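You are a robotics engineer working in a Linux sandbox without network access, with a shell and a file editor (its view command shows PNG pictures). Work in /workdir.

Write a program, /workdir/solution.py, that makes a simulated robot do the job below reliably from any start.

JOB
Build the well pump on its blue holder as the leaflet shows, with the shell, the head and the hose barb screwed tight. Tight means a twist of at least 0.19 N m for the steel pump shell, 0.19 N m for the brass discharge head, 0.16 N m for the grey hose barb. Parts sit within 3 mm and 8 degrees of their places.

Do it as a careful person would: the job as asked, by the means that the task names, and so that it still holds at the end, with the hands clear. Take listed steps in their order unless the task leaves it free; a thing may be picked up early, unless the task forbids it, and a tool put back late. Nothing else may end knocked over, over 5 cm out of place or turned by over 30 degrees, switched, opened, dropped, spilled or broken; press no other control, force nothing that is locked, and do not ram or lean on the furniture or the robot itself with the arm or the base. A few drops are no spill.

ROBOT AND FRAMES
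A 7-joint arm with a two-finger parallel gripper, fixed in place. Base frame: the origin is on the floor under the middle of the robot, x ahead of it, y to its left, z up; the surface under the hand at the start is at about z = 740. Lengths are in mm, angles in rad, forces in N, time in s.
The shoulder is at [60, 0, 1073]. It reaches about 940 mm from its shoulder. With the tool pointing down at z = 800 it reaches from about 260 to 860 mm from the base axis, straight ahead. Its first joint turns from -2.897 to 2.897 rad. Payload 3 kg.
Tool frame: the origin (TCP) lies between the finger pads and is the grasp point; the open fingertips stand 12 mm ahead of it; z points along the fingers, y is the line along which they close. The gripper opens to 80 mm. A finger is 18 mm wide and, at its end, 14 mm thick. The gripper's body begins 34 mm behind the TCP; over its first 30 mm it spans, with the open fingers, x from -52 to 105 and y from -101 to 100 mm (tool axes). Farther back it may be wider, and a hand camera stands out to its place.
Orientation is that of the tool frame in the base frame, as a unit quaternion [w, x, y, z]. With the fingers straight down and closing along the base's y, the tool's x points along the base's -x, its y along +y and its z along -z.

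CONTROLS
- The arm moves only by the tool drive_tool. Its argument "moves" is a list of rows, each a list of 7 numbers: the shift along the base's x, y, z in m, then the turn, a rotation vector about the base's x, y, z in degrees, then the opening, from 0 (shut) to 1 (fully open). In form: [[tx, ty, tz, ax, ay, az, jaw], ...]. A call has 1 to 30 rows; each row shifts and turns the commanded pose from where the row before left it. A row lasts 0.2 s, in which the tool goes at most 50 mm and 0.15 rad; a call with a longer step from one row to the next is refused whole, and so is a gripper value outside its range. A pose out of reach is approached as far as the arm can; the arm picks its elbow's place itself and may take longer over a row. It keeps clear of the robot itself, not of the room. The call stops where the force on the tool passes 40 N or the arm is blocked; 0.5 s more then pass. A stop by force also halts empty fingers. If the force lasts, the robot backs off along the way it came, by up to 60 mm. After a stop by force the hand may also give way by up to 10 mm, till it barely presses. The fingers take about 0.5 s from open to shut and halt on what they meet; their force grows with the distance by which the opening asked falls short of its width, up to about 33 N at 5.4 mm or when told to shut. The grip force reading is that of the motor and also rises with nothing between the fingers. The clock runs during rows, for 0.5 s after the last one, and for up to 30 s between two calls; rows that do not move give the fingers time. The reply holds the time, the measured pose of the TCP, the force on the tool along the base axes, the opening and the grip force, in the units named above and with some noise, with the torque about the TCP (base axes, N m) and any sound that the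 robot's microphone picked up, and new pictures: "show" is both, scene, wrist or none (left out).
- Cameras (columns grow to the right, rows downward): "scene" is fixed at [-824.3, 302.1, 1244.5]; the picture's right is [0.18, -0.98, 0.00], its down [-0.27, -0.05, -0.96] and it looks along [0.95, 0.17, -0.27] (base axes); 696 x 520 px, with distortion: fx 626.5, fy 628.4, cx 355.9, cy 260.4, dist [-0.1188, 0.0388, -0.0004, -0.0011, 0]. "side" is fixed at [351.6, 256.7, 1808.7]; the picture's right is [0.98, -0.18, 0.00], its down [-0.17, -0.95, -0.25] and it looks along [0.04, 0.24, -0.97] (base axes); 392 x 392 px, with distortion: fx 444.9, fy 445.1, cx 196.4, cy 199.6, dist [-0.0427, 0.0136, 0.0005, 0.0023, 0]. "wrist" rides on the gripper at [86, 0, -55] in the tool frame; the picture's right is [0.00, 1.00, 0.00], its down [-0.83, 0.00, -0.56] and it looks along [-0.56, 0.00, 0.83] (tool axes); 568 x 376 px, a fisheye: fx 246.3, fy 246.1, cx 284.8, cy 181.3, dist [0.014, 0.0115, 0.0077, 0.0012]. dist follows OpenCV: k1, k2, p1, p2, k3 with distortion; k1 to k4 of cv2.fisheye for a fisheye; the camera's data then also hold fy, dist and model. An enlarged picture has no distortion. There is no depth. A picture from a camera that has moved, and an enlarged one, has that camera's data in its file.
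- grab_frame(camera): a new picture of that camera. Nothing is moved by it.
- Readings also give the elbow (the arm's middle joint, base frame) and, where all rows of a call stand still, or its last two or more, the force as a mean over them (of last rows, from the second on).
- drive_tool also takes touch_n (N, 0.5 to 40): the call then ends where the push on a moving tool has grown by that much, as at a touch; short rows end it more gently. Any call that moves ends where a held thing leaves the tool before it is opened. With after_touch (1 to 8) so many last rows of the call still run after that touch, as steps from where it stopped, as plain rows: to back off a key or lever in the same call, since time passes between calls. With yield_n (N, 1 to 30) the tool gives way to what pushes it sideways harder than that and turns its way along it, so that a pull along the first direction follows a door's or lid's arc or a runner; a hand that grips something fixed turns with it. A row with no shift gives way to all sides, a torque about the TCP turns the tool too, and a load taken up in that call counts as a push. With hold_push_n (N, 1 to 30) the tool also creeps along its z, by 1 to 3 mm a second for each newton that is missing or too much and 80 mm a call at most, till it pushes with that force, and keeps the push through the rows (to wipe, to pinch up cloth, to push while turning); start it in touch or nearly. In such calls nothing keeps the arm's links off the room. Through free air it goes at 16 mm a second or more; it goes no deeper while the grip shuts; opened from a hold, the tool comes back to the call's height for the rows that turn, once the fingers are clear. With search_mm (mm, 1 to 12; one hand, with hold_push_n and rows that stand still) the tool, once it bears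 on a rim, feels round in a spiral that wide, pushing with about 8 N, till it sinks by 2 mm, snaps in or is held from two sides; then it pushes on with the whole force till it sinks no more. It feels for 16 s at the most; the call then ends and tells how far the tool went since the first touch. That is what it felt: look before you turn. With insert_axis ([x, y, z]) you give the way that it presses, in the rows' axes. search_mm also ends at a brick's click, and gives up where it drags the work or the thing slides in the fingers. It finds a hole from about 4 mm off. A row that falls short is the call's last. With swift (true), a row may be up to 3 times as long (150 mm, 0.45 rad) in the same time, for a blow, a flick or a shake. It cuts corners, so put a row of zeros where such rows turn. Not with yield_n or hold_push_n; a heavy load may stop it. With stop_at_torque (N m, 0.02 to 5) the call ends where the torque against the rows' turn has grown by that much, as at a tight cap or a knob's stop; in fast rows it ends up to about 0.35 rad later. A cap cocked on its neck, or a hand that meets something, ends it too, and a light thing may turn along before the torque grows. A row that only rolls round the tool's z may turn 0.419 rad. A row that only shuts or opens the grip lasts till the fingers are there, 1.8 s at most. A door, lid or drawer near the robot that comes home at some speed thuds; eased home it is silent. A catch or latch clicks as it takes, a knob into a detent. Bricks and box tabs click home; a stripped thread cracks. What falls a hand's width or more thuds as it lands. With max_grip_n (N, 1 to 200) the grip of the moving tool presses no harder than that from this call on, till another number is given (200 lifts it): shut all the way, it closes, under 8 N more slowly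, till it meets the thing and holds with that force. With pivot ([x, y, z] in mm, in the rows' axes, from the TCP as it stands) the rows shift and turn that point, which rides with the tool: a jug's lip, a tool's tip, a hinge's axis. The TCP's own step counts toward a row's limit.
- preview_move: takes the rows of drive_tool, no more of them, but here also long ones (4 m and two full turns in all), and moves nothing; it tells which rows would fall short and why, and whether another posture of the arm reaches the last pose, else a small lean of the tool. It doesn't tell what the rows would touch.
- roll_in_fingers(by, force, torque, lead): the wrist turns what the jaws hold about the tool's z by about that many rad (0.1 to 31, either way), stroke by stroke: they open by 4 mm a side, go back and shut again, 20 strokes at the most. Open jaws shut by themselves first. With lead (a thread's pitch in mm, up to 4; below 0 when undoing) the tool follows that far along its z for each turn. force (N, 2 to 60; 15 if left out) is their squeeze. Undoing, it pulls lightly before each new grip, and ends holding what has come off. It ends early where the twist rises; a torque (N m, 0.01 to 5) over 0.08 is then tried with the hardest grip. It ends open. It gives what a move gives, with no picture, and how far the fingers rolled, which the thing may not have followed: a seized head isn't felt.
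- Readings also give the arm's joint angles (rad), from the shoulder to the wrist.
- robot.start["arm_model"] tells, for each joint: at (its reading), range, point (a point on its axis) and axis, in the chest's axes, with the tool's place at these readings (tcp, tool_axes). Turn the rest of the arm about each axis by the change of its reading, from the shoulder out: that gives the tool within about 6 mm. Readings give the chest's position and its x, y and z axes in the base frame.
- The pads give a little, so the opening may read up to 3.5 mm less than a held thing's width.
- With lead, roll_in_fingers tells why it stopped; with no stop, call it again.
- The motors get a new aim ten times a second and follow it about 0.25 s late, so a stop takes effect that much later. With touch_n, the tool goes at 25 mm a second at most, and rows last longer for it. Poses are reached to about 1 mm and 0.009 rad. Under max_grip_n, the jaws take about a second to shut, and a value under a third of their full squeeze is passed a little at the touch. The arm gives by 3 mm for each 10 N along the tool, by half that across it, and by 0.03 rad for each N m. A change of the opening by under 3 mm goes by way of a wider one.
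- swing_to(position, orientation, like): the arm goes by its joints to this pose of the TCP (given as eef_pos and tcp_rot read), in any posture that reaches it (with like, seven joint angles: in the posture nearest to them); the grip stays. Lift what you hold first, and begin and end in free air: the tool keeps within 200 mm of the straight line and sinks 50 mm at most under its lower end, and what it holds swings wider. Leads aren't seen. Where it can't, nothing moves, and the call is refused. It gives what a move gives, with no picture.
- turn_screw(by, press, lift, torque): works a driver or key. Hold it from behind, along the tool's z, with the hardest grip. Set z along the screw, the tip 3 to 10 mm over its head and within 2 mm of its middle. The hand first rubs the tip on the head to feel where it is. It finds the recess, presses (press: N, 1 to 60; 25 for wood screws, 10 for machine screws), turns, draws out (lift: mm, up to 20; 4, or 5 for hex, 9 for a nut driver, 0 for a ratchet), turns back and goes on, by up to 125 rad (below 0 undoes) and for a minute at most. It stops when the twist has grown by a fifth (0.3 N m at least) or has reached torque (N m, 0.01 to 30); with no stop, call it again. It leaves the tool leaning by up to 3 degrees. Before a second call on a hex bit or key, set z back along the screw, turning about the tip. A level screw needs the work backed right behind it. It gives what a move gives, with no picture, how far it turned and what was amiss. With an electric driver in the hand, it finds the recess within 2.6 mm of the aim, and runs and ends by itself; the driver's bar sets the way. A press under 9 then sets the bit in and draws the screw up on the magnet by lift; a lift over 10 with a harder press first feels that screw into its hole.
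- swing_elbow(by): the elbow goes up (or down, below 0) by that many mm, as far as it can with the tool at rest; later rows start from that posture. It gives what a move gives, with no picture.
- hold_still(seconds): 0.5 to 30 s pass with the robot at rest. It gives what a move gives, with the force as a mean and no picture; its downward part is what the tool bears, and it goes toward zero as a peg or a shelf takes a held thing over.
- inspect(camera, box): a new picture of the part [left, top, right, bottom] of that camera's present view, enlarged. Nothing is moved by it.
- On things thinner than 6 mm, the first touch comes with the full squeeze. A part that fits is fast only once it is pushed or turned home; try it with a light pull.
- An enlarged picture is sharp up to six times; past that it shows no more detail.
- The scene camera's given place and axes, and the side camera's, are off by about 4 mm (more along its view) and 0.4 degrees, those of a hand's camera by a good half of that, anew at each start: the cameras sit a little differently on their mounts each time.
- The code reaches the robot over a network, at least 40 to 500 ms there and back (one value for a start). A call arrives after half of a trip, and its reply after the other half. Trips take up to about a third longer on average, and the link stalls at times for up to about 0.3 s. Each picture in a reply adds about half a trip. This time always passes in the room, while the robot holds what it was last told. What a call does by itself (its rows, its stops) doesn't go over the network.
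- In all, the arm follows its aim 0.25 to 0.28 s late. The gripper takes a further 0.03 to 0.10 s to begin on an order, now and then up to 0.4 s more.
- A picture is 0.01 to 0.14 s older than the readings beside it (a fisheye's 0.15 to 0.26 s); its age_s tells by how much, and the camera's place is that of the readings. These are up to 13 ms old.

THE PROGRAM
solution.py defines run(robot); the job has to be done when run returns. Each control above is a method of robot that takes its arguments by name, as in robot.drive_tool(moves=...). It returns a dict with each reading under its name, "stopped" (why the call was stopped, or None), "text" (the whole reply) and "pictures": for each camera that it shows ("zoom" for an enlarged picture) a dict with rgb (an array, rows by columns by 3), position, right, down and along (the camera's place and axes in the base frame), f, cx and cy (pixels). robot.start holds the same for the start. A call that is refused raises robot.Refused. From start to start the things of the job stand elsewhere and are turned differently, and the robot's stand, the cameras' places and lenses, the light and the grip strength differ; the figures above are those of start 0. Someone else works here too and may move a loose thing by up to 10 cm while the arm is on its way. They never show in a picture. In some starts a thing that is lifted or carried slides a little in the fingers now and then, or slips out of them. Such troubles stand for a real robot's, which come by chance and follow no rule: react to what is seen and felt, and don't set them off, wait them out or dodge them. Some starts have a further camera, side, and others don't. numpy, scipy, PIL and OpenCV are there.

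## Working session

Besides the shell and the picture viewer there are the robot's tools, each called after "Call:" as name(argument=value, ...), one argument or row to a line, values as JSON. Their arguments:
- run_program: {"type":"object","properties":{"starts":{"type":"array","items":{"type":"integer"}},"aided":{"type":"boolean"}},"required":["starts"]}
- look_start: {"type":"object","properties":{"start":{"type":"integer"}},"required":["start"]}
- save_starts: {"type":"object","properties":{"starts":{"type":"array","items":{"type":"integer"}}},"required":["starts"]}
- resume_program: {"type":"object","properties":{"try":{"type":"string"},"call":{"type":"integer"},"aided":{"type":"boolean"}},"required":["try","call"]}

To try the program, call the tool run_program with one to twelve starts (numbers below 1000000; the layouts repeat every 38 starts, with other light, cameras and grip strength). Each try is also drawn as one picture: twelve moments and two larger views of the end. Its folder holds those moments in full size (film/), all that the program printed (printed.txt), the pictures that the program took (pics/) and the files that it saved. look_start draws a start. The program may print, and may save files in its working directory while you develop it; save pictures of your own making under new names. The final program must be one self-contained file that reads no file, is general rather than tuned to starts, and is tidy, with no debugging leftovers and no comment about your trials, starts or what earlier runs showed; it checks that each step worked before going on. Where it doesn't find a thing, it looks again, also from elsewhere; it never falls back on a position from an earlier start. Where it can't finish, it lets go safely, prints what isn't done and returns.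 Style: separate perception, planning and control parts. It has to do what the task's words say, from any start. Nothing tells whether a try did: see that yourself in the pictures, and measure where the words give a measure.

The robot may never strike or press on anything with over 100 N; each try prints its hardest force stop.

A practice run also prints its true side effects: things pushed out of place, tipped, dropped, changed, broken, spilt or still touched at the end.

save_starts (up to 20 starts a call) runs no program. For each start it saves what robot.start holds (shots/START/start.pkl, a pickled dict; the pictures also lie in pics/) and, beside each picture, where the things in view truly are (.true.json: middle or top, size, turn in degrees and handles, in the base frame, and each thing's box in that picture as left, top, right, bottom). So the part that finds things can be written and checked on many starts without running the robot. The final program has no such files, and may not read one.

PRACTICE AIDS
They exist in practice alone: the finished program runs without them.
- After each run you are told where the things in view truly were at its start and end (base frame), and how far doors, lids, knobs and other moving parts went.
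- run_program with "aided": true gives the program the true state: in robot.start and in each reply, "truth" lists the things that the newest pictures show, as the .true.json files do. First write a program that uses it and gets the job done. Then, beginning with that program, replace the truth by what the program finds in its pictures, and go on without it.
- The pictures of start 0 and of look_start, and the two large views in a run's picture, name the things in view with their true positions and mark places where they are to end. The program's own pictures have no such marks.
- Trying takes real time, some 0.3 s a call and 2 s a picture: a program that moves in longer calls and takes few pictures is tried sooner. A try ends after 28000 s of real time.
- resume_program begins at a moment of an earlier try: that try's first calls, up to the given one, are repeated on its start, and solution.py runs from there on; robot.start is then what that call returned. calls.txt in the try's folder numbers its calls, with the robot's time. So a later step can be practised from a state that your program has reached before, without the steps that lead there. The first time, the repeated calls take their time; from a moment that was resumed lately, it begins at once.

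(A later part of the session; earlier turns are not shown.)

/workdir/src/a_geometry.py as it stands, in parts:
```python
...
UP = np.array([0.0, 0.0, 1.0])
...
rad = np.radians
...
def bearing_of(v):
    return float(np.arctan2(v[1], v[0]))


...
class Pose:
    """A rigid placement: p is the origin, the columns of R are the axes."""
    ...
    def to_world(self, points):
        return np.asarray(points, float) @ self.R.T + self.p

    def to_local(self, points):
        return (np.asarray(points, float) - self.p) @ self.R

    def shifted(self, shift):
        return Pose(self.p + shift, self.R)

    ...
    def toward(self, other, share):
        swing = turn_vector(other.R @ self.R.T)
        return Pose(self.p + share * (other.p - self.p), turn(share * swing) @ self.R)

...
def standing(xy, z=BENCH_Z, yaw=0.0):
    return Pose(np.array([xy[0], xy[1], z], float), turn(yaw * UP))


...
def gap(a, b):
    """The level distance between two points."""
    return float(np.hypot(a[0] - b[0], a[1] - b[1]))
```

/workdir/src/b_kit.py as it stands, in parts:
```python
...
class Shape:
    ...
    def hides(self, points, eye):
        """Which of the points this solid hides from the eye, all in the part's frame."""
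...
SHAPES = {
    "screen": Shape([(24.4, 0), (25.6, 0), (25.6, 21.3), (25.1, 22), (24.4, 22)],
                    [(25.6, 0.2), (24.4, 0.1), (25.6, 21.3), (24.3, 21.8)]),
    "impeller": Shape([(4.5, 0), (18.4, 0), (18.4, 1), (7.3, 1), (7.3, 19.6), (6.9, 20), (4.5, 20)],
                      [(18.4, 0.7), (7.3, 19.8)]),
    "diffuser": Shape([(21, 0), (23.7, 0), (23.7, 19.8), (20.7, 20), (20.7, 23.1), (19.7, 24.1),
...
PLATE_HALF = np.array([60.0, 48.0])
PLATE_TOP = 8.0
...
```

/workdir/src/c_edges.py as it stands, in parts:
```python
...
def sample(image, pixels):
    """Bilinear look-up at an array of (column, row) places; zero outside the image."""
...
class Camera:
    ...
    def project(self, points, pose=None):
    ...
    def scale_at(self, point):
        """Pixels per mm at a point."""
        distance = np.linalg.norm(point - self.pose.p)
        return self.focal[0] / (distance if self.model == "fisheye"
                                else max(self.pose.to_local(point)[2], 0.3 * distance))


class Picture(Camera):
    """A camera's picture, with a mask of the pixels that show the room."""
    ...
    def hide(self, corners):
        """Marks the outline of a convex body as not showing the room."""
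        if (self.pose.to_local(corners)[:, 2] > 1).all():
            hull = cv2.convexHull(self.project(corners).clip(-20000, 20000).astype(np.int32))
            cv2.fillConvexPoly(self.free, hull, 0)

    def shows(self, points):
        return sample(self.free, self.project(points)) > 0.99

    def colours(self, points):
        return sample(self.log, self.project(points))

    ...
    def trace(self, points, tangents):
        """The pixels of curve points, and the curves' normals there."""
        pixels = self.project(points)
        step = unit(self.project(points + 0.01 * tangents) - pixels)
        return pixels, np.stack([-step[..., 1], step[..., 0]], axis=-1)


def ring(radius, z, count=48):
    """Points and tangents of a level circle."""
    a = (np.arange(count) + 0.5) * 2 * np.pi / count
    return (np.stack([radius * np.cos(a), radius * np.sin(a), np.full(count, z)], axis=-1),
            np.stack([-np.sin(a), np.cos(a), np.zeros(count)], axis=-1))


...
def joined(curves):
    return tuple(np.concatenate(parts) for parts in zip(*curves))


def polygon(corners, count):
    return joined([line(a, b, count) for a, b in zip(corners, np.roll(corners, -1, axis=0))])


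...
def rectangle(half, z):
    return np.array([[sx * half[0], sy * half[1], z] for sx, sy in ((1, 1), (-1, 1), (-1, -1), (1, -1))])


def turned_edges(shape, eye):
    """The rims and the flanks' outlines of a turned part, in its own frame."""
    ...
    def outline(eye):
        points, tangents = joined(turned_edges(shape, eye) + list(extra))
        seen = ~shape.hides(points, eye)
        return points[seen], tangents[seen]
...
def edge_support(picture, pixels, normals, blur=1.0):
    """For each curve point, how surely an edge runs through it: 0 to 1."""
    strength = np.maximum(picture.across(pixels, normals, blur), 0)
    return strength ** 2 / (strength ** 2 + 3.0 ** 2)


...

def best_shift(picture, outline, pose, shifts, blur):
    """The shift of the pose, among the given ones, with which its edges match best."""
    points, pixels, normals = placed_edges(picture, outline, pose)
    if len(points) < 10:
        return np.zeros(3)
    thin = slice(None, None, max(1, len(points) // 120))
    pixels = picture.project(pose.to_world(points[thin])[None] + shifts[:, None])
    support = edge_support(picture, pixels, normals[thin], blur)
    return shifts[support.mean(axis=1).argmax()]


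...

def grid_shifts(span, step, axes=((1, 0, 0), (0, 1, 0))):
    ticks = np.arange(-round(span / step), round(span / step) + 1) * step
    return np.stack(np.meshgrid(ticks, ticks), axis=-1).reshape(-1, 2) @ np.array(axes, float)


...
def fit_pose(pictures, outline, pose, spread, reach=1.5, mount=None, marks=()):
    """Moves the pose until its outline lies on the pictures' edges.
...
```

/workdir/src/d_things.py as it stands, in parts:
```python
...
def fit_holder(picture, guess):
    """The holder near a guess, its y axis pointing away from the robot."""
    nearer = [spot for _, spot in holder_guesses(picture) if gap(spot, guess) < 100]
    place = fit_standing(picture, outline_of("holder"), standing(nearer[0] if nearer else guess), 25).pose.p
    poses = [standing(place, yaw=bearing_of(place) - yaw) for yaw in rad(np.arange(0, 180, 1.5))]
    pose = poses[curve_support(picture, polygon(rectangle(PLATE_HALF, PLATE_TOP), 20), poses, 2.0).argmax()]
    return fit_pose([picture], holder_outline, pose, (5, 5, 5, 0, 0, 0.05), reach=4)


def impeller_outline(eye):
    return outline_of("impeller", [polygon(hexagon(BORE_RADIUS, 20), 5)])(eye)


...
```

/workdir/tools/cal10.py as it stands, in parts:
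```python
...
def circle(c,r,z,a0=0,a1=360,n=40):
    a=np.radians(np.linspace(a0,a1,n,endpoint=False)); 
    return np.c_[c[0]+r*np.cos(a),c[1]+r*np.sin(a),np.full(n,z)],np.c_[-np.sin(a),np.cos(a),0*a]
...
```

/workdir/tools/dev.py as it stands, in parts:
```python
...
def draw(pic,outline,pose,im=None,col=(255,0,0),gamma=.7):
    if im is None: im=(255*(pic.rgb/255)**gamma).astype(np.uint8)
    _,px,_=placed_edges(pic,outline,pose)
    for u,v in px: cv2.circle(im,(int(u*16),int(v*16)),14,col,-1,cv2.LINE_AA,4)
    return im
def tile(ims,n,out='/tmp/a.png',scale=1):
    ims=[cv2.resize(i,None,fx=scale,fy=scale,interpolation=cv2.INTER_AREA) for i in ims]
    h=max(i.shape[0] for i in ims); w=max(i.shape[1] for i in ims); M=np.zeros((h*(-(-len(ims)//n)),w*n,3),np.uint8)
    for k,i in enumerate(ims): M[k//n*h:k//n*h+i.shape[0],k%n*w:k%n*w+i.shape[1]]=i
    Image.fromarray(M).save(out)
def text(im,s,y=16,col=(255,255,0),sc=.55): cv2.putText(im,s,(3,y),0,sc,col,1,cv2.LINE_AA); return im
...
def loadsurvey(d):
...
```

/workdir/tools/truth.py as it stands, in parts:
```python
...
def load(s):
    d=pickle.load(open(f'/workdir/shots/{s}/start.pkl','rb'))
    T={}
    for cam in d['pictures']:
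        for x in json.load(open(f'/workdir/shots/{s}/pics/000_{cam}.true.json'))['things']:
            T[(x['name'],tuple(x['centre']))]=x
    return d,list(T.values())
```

```bash
cd /workdir; ls src exp /tmp/det.py /tmp/R.pkl; cat > /tmp/t.py <<'EOF'
import pickle,numpy as np
np.set_printoptions(precision=2,suppress=True,linewidth=200)
R=pickle.load(open('/tmp/R.pkl','rb'))
for k in ['screen','impeller','diffuser','bearing','poppet','shell','head','barb']:
    T=[r for r in R if r['kind']==k and r['true']]; F=[r for r in R if r['kind']==k and not r['true'] and not (r['near'].endswith(k) and r['dd']<15)]
    print(k,'prop',np.sort([r['sc'] for r in T])[[0,1,2,3,-1]])
    for r in sorted(F,key=lambda r:-r['sc'])[:4]: print('     ',r['s'],r['pl'][:2].round(),round(r['sc'],2),len(r['J']),r['near'],round(r['dd']),np.median([j[2] for j in r['J']],0))
EOF
python /tmp/t.py
```

```text
/tmp/R.pkl
/tmp/det.py

exp:
lib0.py
lib1.py
lib2.py
lib3.py
run1.py
run2.py
run3.py

src:
a_geometry.py
b_kit.py
c_edges.py
d_things.py
f_reach.py
h_arm.py
screen prop [0.76 0.78 0.79 0.8  0.87]
      1 [252. -14.] 0.94 3 brass discharge head 1 [-0.6   0.8   0.21]
      9 [-158.    3.] 0.94 2 black diffuser 1 [-0.52  0.   -0.02]
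      3 [-219.  -18.] 0.93 2 black diffuser 1 [-0.67 -0.01 -0.01]
      9 [307. -29.] 0.92 2 brass discharge head 0 [-0.39  0.84  0.2 ]
impeller prop [0.52 0.56 0.56 0.56 0.8 ]
      7 [311.  39.] 0.92 3 brass discharge head 3 [-0.61  0.84  0.21]
      9 [310. -31.] 0.88 2 brass discharge head 3 [-0.36  0.86  0.19]
      8 [262.  70.] 0.88 2 brass discharge head 3 [-0.15  0.38  0.11]
      1 [251. -17.] 0.85 3 brass discharge head 3 [-0.69  0.84  0.21]
diffuser prop [0.74 0.75 0.78 0.79 0.9 ]
      1 [250. -16.] 0.91 3 brass discharge head 3 [-0.56  0.83  0.21]
      9 [311. -31.] 0.89 2 brass discharge head 4 [-0.28  0.87  0.21]
      8 [262.  70.] 0.88 2 brass discharge head 3 [-0.28  0.47  0.11]
      7 [310.  39.] 0.87 3 brass discharge head 3 [-0.61  0.83  0.2 ]
bearing prop [0.73 0.74 0.74 0.79 0.9 ]
      1 [251. -17.] 0.91 3 brass discharge head 3 [-0.59  0.79  0.2 ]
      8 [262.  72.] 0.9 2 brass discharge head 4 [-0.18  0.42  0.1 ]
      9 [311. -32.] 0.84 2 brass discharge head 5 [-0.29  0.85  0.2 ]
      0 [218. -40.] 0.84 3 brass discharge head 3 [-0.64  0.85  0.21]
poppet prop [0.72 0.77 0.78 0.84 0.92]
      1 [252. -15.] 0.86 3 brass discharge head 1 [-0.83  0.26 -0.02]
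      4 [  85. -104.] 0.85 3 green top bearing 0 [-1.26 -0.08  0.43]
      8 [262.  70.] 0.84 2 brass discharge head 3 [-1.37  1.18  0.27]
      8 [ 265. -118.] 0.83 3 green top bearing 1 [-1.4  -0.11  0.64]
shell prop [0.56 0.75 0.77 0.78 0.94]
      9 [-162.    5.] 0.65 2 black diffuser 5 [-0.15  0.02 -0.01]
      7 [201.  21.] 0.63 3 intake screen 6 [-0.32  0.01  0.  ]
      5 [-223.   16.] 0.62 2 black diffuser 5 [-0.44  0.25 -0.02]
      8 [-45. 108.] 0.62 3 black diffuser 51 [-0.01  0.   -0.  ]
head prop [0.81 0.82 0.84 0.86 0.93]
      3 [149.  61.] 0.8 3 green top bearing 3 [-0.39 -0.12  0.43]
      3 [141.  59.] 0.75 3 green top bearing 5 [-0.4  -0.11  0.45]
      4 [  83. -102.] 0.74 3 green top bearing 3 [-0.28 -0.09  0.36]
      7 [  -9. -111.] 0.74 3 green top bearing 5 [-0.25 -0.09  0.29]
barb prop [0.61 0.62 0.63 0.63 0.75]
      1 [253. -13.] 0.86 3 brass discharge head 2 [-0.63  0.78  0.21]
      9 [307. -29.] 0.82 2 brass discharge head 0 [-0.37  0.82  0.19]
      8 [260.  67.] 0.81 2 brass discharge head 1 [-0.16  0.32  0.08]
      7 [307.  36.] 0.8 2 brass discharge head 2 [-0.14  0.43  0.14]
```

```bash
cd /workdir; python - <<'EOF'
s=open('src/c_edges.py').read()
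old=s[s.index("def best_shift("):s.index("def grid_shifts(")]
new='''def shift_support(picture, points, tangents, shifts, blur=1.0):
    """For each shift of a set of curve points, the edge support of each point."""
    pixels = picture.project(points + shifts[:, None])
    return edge_support(picture, pixels, picture.trace(points, tangents)[1], blur) * sample(picture.free, pixels)


def best_shift(picture, outline, pose, shifts, blur):
    """The shift of the pose, among the given ones, with which its edges match best."""
    points, tangents = outline(pose.to_local(picture.pose.p))
    thin = slice(None, None, max(1, len(points) // 150))
    support = shift_support(picture, pose.to_world(points[thin]), tangents[thin] @ pose.R.T, shifts, blur)
    return shifts[support.mean(axis=1).argmax()]


'''
s=s.replace(old,new); open('src/c_edges.py','w').write(s)
s=open('src/d_things.py').read()
old=s[s.index("    poses = [standing(place, yaw="):s.index("    return fit_pose([picture], holder_outline, pose, (5, 5, 5")]
new='''    plate = polygon(rectangle(PLATE_HALF, PLATE_TOP), 20)
    pose = best_placement([picture], plate, [standing(place, yaw=bearing_of(place) - yaw)
                                             for yaw in rad(np.arange(0, 180, 1.5))], np.zeros((1, 3)), 2.0)
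'''
s=s.replace(old,new)
s=s.replace("def impeller_outline(eye):",'''def leaflet_outline(eye=None):
    return polygon(LEAFLET_CORNERS, 20)


def fit_leaflet(frames, holder):
    """The leaflet's board, which stands on the far side of the holder."""
    poses = [holder @ standing((0, 210), 0, yaw) for yaw in rad(np.arange(-15, 16, 1.5))]
    pose = best_placement(frames, leaflet_outline(), poses, grid_shifts(120, 5, holder.R.T[:2]), 1.5)
    return fit_pose(frames, leaflet_outline, pose, (8, 8, 0, 0, 0, 0.03), reach=6)


def impeller_outline(eye):''')
open('src/d_things.py','w').write(s)
s=open('src/c_edges.py').read()
s=s.replace("def grid_shifts(",'''def best_placement(pictures, curves, poses, shifts, blur):
    """The pose and shift, among the given ones, with which the curves match the pictures best."""
    support = np.array([sum(shift_support(picture, pose.to_world(curves[0]), curves[1] @ pose.R.T, shifts, blur)
                            for picture in pictures).sum(axis=1) for pose in poses])
    pose, shift = np.unravel_index(support.argmax(), support.shape)
    return poses[pose].shifted(shifts[shift])


def grid_shifts(''')
open('src/c_edges.py','w').write(s)
s=open('src/b_kit.py').read()
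s+="LEAFLET_CORNERS = np.array([[-210, 0, 7.5], [210, 0, 7.5], [210, 148.5, 264.7], [-210, 148.5, 264.7]])\n"
open('src/b_kit.py','w').write(s)
EOF
cat > src/e_parts.py <<'EOF'


# =============================================================================
# Perception: loose parts and other things on the bench
# =============================================================================

@dataclass(eq=False)
class Part:
    kind: str
    pose: Pose
    score: float = 1.0

    def hull(self):
        """Points whose convex hull is the part's."""
        section = SHAPES[self.kind].section
        return self.pose.to_world(np.concatenate([ring(radius, z, 16)[0] for radius, z in section]))


# For each kind, in the order of the search: a ring (radius, height) on its upper face, and the
# least and most by which brightness, warmth and greenness there differ from the bench round it.
LOOKS = {
    "shell": ((15, 108), (-2.0, -0.2, -0.15), (-0.3, 0.35, 0.15)),
    "head": ((13, 44), (-0.9, 0.45, 0.05), (0.8, 1.4, 0.4)),
    "bearing": ((17, 10), (-0.8, -0.35, 0.15), (0.2, 0.1, 1.0)),
    "poppet": ((3, 24), (-0.8, 0.6, -0.3), (0.3, 2.2, 0.2)),
    "diffuser": ((15, 24), (-1.4, -0.15, -0.1), (-0.3, 0.15, 0.05)),
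    "impeller": ((12, 3), (-0.4, 0.05, -0.03), (0.6, 0.35, 0.12)),
    "barb": ((15, 16), (-0.6, -0.2, -0.1), (0.15, 0.05, 0.05)),
    "screen": ((12, 0), (-0.4, -0.1, -0.06), (0.15, 0.1, 0.06)),
}
TINTS = np.array([[1 / 3, 1 / 3, 1 / 3], [1, 0, -1], [-0.5, 1, -0.5]], np.float32).T


class RimFinder:
    """Lays a picture onto the bench's plane, one pixel to a mm, where level rims are circles."""

    def __init__(self, picture, bench_z, half=230):
        ray = picture.pose.R @ np.r_[(picture.size / 2 - picture.centre) / picture.focal, 1]
        middle = picture.pose.p + ray * (bench_z - picture.pose.p[2]) / min(ray[2], -0.3)
        self.spots = grid_shifts(half, 1.0).reshape(2 * half + 1, -1, 3) + [*middle[:2], bench_z]
        self.eye = picture.pose.p - self.spots[0, 0]
        pixels = picture.project(self.spots)
        flat = sample(cv2.GaussianBlur(picture.log, (0, 0), 0.4 * picture.scale_at(middle)), pixels)
        flat = cv2.GaussianBlur(flat, (0, 0), 0.8)
        free = cv2.erode(sample(picture.free, pixels), np.ones((5, 5))) > 0.99
        gx, gy = cv2.Sobel(flat, -1, 1, 0), cv2.Sobel(flat, -1, 0, 1)
        xx, yy, xy = ((a * b).sum(axis=-1) for a, b in ((gx, gx), (gy, gy), (gx, gy)))
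        grain = np.percentile((xx + yy)[free], 35) if free.any() else 1.0
        weight = (free / (xx + yy + 9 * grain + 1e-3)).astype(np.float32)
        self.directions = (xx - yy) * weight, 2 * xy * weight

    def rim(self, radius, z):
        """For each spot, how well the edges run along a rim that is centred over it."""
        grow = self.eye[2] / max(self.eye[2] - z, 0.3 * self.eye[2])
        reach = int(radius * grow) + 2
        y, x = np.mgrid[-reach:reach + 1, -reach:reach + 1]
        band = (1 - np.abs(np.hypot(x, y) - radius * grow)).clip(0)
        match = sum(cv2.filter2D(direction, -1, band * wave(2 * np.arctan2(y, x)) / band.sum())
                    for direction, wave in zip(self.directions, (np.cos, np.sin)))
        return cv2.warpAffine(match, np.c_[grow * np.eye(2), (1 - grow) * self.eye[:2]], match.shape[::-1],
                              flags=cv2.INTER_LINEAR | cv2.WARP_INVERSE_MAP)

    def places(self, kind):
        """The spots where a part of this kind may stand, the likeliest first."""
        match = np.mean([self.rim(*rim) for rim in SHAPES[kind].rims], axis=0)
        peaks = (match >= cv2.dilate(match, np.ones((9, 9)))) & (match > 0.3)
        return self.spots[peaks][np.argsort(-match[peaks])[:40]]


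def colour_misfit(picture, kind, place):
    """By how much the colour at a place lies outside of what this kind shows; None if out of view."""
    face_ring, least, most = LOOKS[kind]
    face = place + ring(*face_ring, 16)[0]
    bench = place + np.concatenate([ring(radius, 0, 24)[0] for radius in (35, 45, 60)])
    face, bench = face[picture.shows(face)], bench[picture.shows(bench)]
    if len(face) < 10 or len(bench) < 10:
        return None
    tint = (np.median(picture.colours(face), axis=0) - np.median(picture.colours(bench), axis=0)) @ TINTS
    return float(np.abs(tint - tint.clip(least, most)).sum())


def sighting(picture, kind, place, span=2.0):
    """The best upright part of this kind within span of the place; None if that is out of view."""
    shape, eye = SHAPES[kind], picture.pose.p - place
    misfit = colour_misfit(picture, kind, place)
    if misfit is None:
        return None
    curves = turned_edges(shape, eye)
    curve_of = np.repeat(np.arange(len(curves)), [len(points) for points, _ in curves])
    points, tangents = joined(curves)
    facing = ~shape.hides(points, eye)
    seen = facing & picture.shows(place + points)
    if seen.sum() < 0.7 * facing.sum():
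        return None
    shifts = grid_shifts(span, 0.67)
    support = shift_support(picture, place + points[seen], tangents[seen], shifts)
    best = support.mean(axis=1).argmax()
    weakest = min((support[best, curve_of[seen] == rim].mean() for rim in range(len(shape.rims))
                   if (curve_of[seen] == rim).sum() >= 12), default=0.0)
    return Part(kind, Pose(place + shifts[best], np.eye(3)), (support[best].mean() + weakest) / 2 - min(misfit, 0.5))


def agreed_sighting(stations, kind, place):
    """The part as the two best stations see it; each station is a list of pictures."""
    seen = [max(filter(None, (sighting(picture, kind, place) for picture in pictures)),
                key=lambda part: part.score, default=None) for pictures in stations]
    seen = sorted(filter(None, seen), key=lambda part: -part.score)[:2]
    if not seen:
        return None
    score = np.mean([part.score for part in seen]) - 0.05 * (len(seen) < 2)
    return Part(kind, seen[0].pose.toward(seen[-1].pose, 0.5), score)


def find_parts(stations, wanted, bench_z, least=0.55):
    """The upright parts in the stations' pictures, at most as many of each kind as are wanted.

    What is found is marked as hidden in the pictures, so that it isn't taken for something else.
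    """
    finders = [(picture, RimFinder(picture, bench_z)) for pictures in stations for picture in pictures]
    found = []
    for kind in filter(wanted.get, LOOKS):
        places = []
        for picture, finder in finders:
            for place in finder.places(kind):
                if all(gap(place, other) > 3 for other in places) and colour_misfit(picture, kind, place) is not None:
                    places += [place] * (colour_misfit(picture, kind, place) < 0.2)
        parts = sorted(filter(None, (agreed_sighting(stations, kind, place) for place in places)),
                       key=lambda part: -part.score)
        for part in parts:
            apart = all(gap(part.pose.p, other.pose.p) > SHAPES[kind].radius + SHAPES[other.kind].radius - 5
                        for other in found)
            if apart and part.score > least and sum(other.kind == kind for other in found) < wanted[kind]:
                found.append(part)
                for picture, _ in finders:
                    picture.hide(part.hull())
    return found
EOF
cat > /tmp/det.py <<'EOF'
exec(open('/workdir/tools/dev.py').read())
sys.path.insert(0,'/workdir/tools'); import truth
np.set_printoptions(precision=2,suppress=True,linewidth=200)
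KIT={"screen":1,"impeller":4,"diffuser":4,"bearing":1,"shell":1,"head":1,"poppet":1,"barb":1}
for d in sorted(glob.glob('/workdir/runs/*/survey.pkl')):
    d=os.path.dirname(d); s=int(d.split('start')[1]); H,P,L=loadsurvey(d); _,T=truth.load(s%38); t=time.time()
    frames=[p for k,p in P.items() if k.startswith('frame')]
    f=fit_leaflet(frames+[Picture(L['scene'])],H); t1=time.time()-t
    st=[[p for k,p in P.items() if k.startswith('tile%d'%i)] for i in range(3)]
    for p in sum(st,[]): p.hide(f.pose.to_world(LEAFLET_CORNERS)); p.hide(H.to_world(np.r_[rectangle(PLATE_HALF,0),rectangle(PLATE_HALF,8),ring(24,74,12)[0]]))
    F=find_parts(st,{k:v+1 for k,v in KIT.items()},H.p[2],0.3); out=[]
    for k in KIT:
        ok=[p for p in F if p.kind==k and any(truth.kind(x['name'])==k and gap(x['centre'],p.pose.p)<3.5 for x in T)]
        bad=[p for p in F if p.kind==k and p not in ok]
        out.append(f"{k[:3]} {min([p.score for p in ok],default=0):.2f}{'' if len(ok)==KIT[k] else ' MISSING'}"+''.join(f"/{p.score:.2f}@{H.to_local(p.pose.p)[:2].round().astype(int)}" for p in bad))
    print(s,'leaf',f.pose.to_world([0,74,0])[:2].round(),round(np.degrees(f.pose.yaw)),round(f.match,2),round(t1,1),round(time.time()-t,1),'|',' '.join(out))
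EOF
python /tmp/det.py
```

```text
0 leaf [332. 875.] -4 0.74 3.3 16.3 | scr 0.00 MISSING/0.35@[ 434 -313] imp 0.80/0.40@[383  54] dif 0.83 MISSING/0.58@[ 140 -125]/0.56@[223  62] bea 0.81/0.53@[-59 126] she 0.87 hea 0.86 pop 0.91/0.46@[445 -17] bar 0.00 MISSING
1 leaf [767. 632.] -52 0.64 3.9 18.6 | scr 0.00 MISSING imp 0.81/0.41@[395 -61] dif 0.83 MISSING/0.57@[315 119]/0.43@[  17 -153] bea 0.86/0.46@[-124  138] she 0.92 hea 0.95 pop 0.97/0.45@[410 -26] bar 0.00 MISSING
5 leaf [890. 279.] -46 0.75 4.2 18.4 | scr 0.00 MISSING/0.37@[ 434 -320]/0.30@[132 -59] imp 0.78/0.53@[ 389 -408] dif 0.85 MISSING/0.62@[206 123]/0.47@[-144   32] bea 0.90/0.48@[-228   14] she 0.93/0.40@[ 52 -41] hea 0.91 pop 0.93/0.53@[442 -18] bar 0.00 MISSING
12 leaf [660. 530.] -49 0.78 3.6 16.7 | scr 0.00 MISSING/0.38@[466 -45]/0.31@[ 401 -261] imp 0.76/0.47@[411 -17] dif 0.88 MISSING/0.55@[ 120 -175] bea 0.00 MISSING/0.53@[-170  158]/0.43@[190 134] she 0.94/0.33@[ -43 -212] hea 0.62 pop 0.96/0.47@[378  54] bar 0.00 MISSING
2 leaf [221. 800.] -1 0.75 3.4 18.5 | scr 0.00 MISSING/0.35@[466 -45]/0.33@[ 420 -272] imp 0.72/0.41@[387  10] dif 0.92 MISSING/0.57@[108  68]/0.49@[126 -59]/0.40@[-136   29] bea 0.78/0.54@[  11 -110] she 0.86/0.34@[-87   8] hea 0.89/0.36@[384 -79] pop 0.85/0.49@[555  29] bar 0.00 MISSING
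3 leaf [ 410. -775.] -130 0.58 4.3 19.1 | scr 0.00 MISSING/0.32@[ 419 -272] imp 0.74/0.41@[409 -25] dif 0.93 MISSING/0.61@[ -13 -134]/0.57@[132 154]/0.40@[-141   20] bea 0.98/0.48@[-221  -20] she 0.91/0.62@[-91   0] hea 0.91/0.31@[408  43] pop 0.96/0.41@[446 -80] bar 0.00 MISSING
4 leaf [261. 939.] -1 0.61 4.4 20.9 | scr 0.00 MISSING/0.32@[158  59]/0.30@[ 418 -273] imp 0.76/0.41@[391  -3] dif 0.92 MISSING/0.66@[ 146 -186]/0.51@[119 131] bea 0.91/0.53@[-219   -7] she 0.94/0.65@[-38  25] hea 0.91 pop 0.96/0.46@[451 -18] bar 0.00 MISSING
6 leaf [757. 590.] -48 0.65 4.7 21.6 | scr 0.00 MISSING/0.34@[ -8 -87]/0.31@[ 415 -272] imp 0.75/0.42@[388  10] dif 0.89 MISSING/0.58@[135   7]/0.57@[-112   11] bea 0.87/0.50@[-165  141] she 0.87/0.62@[61  3] hea 0.93 pop 0.97/0.47@[451 -17] bar 0.00 MISSING
7 leaf [263. 933.] 3 0.54 4.4 20.4 | scr 0.00 MISSING/0.32@[ 402 -271]/0.32@[467 -43] imp 0.81/0.45@[394 -59] dif 0.84 MISSING/0.57@[193  20]/0.55@[91 72] bea 0.94/0.48@[-196   52] she 0.92/0.73@[-29  22] hea 0.70 pop 0.88/0.48@[450 -16] bar 0.00 MISSING
8 leaf [887. 328.] -46 0.93 4.0 15.8 | scr 0.00 MISSING/0.32@[ 423 -272] imp 0.77/0.36@[407 -23] dif 0.91 MISSING/0.62@[  46 -190]/0.61@[ 190 -136] bea 0.89/0.48@[ -5 140] she 0.88/0.41@[-245  -34] hea 0.69/0.33@[386  36] pop 0.93/0.42@[ 377 -415] bar 0.00 MISSING
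9 leaf [408. 808.] 0 0.85 4.0 19.2 | scr 0.00 MISSING/0.34@[ 427 -273] imp 0.75/0.40@[412 -25] dif 0.89/0.55@[   9 -108] bea 0.88/0.51@[142  20] she 0.81 hea 0.96 pop 0.95/0.45@[379  55] bar 0.00 MISSING
```

```bash
cd /workdir; python - <<'EOF'
s=open('src/e_parts.py').read()
old=s[s.index("def find_parts("):]
new='''def find_parts(stations, wanted, holder):
    """The upright parts in the stations' pictures, at most as many of each kind as are wanted.

    Clear sightings come first. What is found is marked as hidden in the pictures, so that it
    isn't taken for something else too.
    """
    pictures = sum(stations, [])
    finders = [RimFinder(picture, holder.p[2]) for picture in pictures]
    found, places = [], {}

    def missing(kind):
        return wanted.get(kind, 0) > sum(part.kind == kind for part in found)

    def vacant(kind, place):
        return ((np.abs(holder.to_local(place)[:2]) > PLATE_HALF).any()
                and all(gap(place, part.pose.p) > SHAPES[kind].radius + SHAPES[part.kind].radius - 5 for part in found))

    for least in (CLEAR_SIGHTING, FAIR_SIGHTING):
        for kind in filter(missing, LOOKS):
            if kind not in places:
                places[kind] = thinned([place for finder in finders for place in finder.places(kind)], 3)
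            parts = filter(None, (agreed_sighting(stations, kind, place) for place in places[kind] if vacant(kind, place)))
            for part in sorted(parts, key=lambda part: -part.score):
                if part.score > least and missing(kind) and vacant(kind, part.pose.p):
                    found.append(part)
                    for picture in pictures:
                        picture.hide(part.hull())
    return found


def thinned(places, spacing):
    kept = []
    for place in places:
        if all(gap(place, other) > spacing for other in kept):
            kept.append(place)
    return kept


def find_clutter(frames, holder):
    """Posts (x, y, radius, top) that cover whatever stands out in colour in all of the frames."""
    spots = holder.to_world(grid_shifts(600, 20))
    heights = np.arange(8, 120, 10)
    cells = spots[:, None] + heights[:, None] * UP
    votes, views = np.zeros((2, *cells.shape[:2]))
    for frame in frames:
        hue = (128 + 80 * cv2.GaussianBlur(frame.log, (0, 0), 1.0) @ TINTS).clip(0, 255).astype(np.uint8)
        odd = cv2.absdiff(hue, cv2.medianBlur(hue, 141))[..., 1:].max(axis=-1) > 80 * 0.22
        odd = cv2.dilate(odd.astype(np.float32), np.ones((7, 7)))
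        shown = frame.shows(cells)
        views += shown
        votes += shown * (sample(odd, frame.project(cells)) > 0.5)
    filled = np.cumprod((votes == views) & (views > 0), axis=1).sum(axis=1)
    return np.c_[spots[:, :2], np.full(len(spots), 12.0), holder.p[2] + 10 * filled + 5][filled > 0]
'''
s=s.replace(old,new)
s=s.replace('''        return self.spots[peaks][np.argsort(-match[peaks])[:40]]''','''        places = self.spots[peaks][np.argsort(-match[peaks])[:40]]
        misfits = (colour_misfit(self.picture, kind, place) for place in places)
        return [place for place, misfit in zip(places, misfits) if misfit is not None and misfit < 0.2]''')
s=s.replace('''        self.eye = picture.pose.p - self.spots[0, 0]''','''        self.picture, self.eye = picture, picture.pose.p - self.spots[0, 0]''')
s=s.replace('''TINTS = ''','''CLEAR_SIGHTING, FAIR_SIGHTING = 0.72, 0.55
TINTS = ''')
open('src/e_parts.py','w').write(s)
EOF
cat > /tmp/det.py <<'EOF'
exec(open('/workdir/tools/dev.py').read())
sys.path.insert(0,'/workdir/tools'); import truth
np.set_printoptions(precision=2,suppress=True,linewidth=200)
KIT={"screen":1,"impeller":4,"diffuser":4,"bearing":1,"shell":1,"head":1,"poppet":1,"barb":1}
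ims=[]
for d in sorted(glob.glob('/workdir/runs/*/survey.pkl')):
    d=os.path.dirname(d); s=int(d.split('start')[1]); H,P,L=loadsurvey(d); _,T=truth.load(s%38); t=time.time()
    frames=[p for k,p in P.items() if k.startswith('frame')]
    f=fit_leaflet(frames+[Picture(L['scene'])],H); t1=time.time()-t
    st=[[p for k,p in P.items() if k.startswith('tile%d'%i)] for i in range(3)]
    im=draw(frames[2],leaflet_outline,f.pose)
    for p in sum(st,[])+frames: p.hide(f.pose.to_world(LEAFLET_CORNERS)); p.hide(H.to_world(np.r_[rectangle(PLATE_HALF,0),rectangle(PLATE_HALF,8),ring(24,74,12)[0]]))
    F=find_parts(st,{k:v+1 for k,v in KIT.items()},H); out=[]
    for k in KIT:
        ok=[p for p in F if p.kind==k and any(truth.kind(x['name'])==k and gap(x['centre'],p.pose.p)<3.5 for x in T)]
        bad=[p for p in F if p.kind==k and p not in ok]
        out.append(f"{k[:3]} {min([p.score for p in ok],default=0):.2f}{'' if len(ok)==KIT[k] else ' MISSING'}"+''.join(f"/{p.score:.2f}@{H.to_local(p.pose.p)[:2].round().astype(int)}" for p in bad))
    C=find_clutter(frames,H)
    top=np.zeros((376,560,3),np.uint8); g=H.to_world(np.stack([*np.meshgrid((np.arange(560)-280)*2.2,(188-np.arange(376))*2.2),np.zeros((376,560))],-1)); top=sample(frames[0].rgb,frames[0].project(g)).copy()
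    for x,y,r,z in C:
        q=H.to_local([x,y,0]); cv2.circle(top,(int(280+q[0]/2.2),int(188-q[1]/2.2)),3,(int((z-740)*2),0,255-int((z-740)*2)),-1)
    ims+=[text(im,str(s)),top]
    print(s,'leaf',f.pose.to_world([0,74,0])[:2].round(),round(np.degrees(f.pose.yaw)),round(f.match,2),round(t1,1),round(time.time()-t,1),'|',' '.join(out))
tile(ims[:16],4,scale=.85)
EOF
python /tmp/det.py
```

```text
0 leaf [332. 875.] -4 0.74 3.8 19.8 | scr 0.85 imp 0.80 dif 0.83/0.56@[223  62] bea 0.81 she 0.87 hea 0.86 pop 0.91 bar 0.00 MISSING
1 leaf [767. 632.] -52 0.64 4.2 20.6 | scr 0.89 imp 0.81 dif 0.83 bea 0.86 she 0.92 hea 0.95 pop 0.97 bar 0.68
5 leaf [890. 279.] -46 0.75 4.0 21.2 | scr 0.91 imp 0.78/0.59@[-145   33] dif 0.85 bea 0.90 she 0.93 hea 0.91 pop 0.93 bar 0.00 MISSING
12 leaf [660. 530.] -49 0.78 4.3 22.4 | scr 0.81 imp 0.76 dif 0.88 bea 0.89 she 0.94 hea 0.62 pop 0.96 bar 0.79
2 leaf [221. 800.] -1 0.75 4.6 23.4 | scr 0.87 imp 0.72 dif 0.88 bea 0.78 she 0.86 hea 0.89 pop 0.85 bar 0.66
3 leaf [ 410. -775.] -130 0.58 4.9 24.4 | scr 0.80 imp 0.74 dif 0.90/0.57@[132 154] bea 0.98 she 0.91 hea 0.91 pop 0.96 bar 0.00 MISSING
4 leaf [261. 939.] -1 0.61 5.1 23.6 | scr 0.84 imp 0.76 dif 0.91 bea 0.91 she 0.94 hea 0.91 pop 0.96 bar 0.73
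6 leaf [757. 590.] -48 0.65 4.3 22.2 | scr 0.89 imp 0.75 dif 0.89 bea 0.87 she 0.87 hea 0.93 pop 0.97 bar 0.77
7 leaf [263. 933.] 3 0.54 4.8 21.2 | scr 0.91 imp 0.81 dif 0.84 bea 0.94 she 0.92 hea 0.70 pop 0.88 bar 0.71
8 leaf [887. 328.] -46 0.93 3.0 18.1 | scr 0.85 imp 0.77 dif 0.86/0.61@[ 190 -136] bea 0.89 she 0.88 hea 0.69 pop 0.93 bar 0.00 MISSING
9 leaf [408. 808.] 0 0.85 3.8 15.6 | scr 0.87 imp 0.75 dif 0.89 bea 0.88 she 0.81 hea 0.96 pop 0.95 bar 0.78
```

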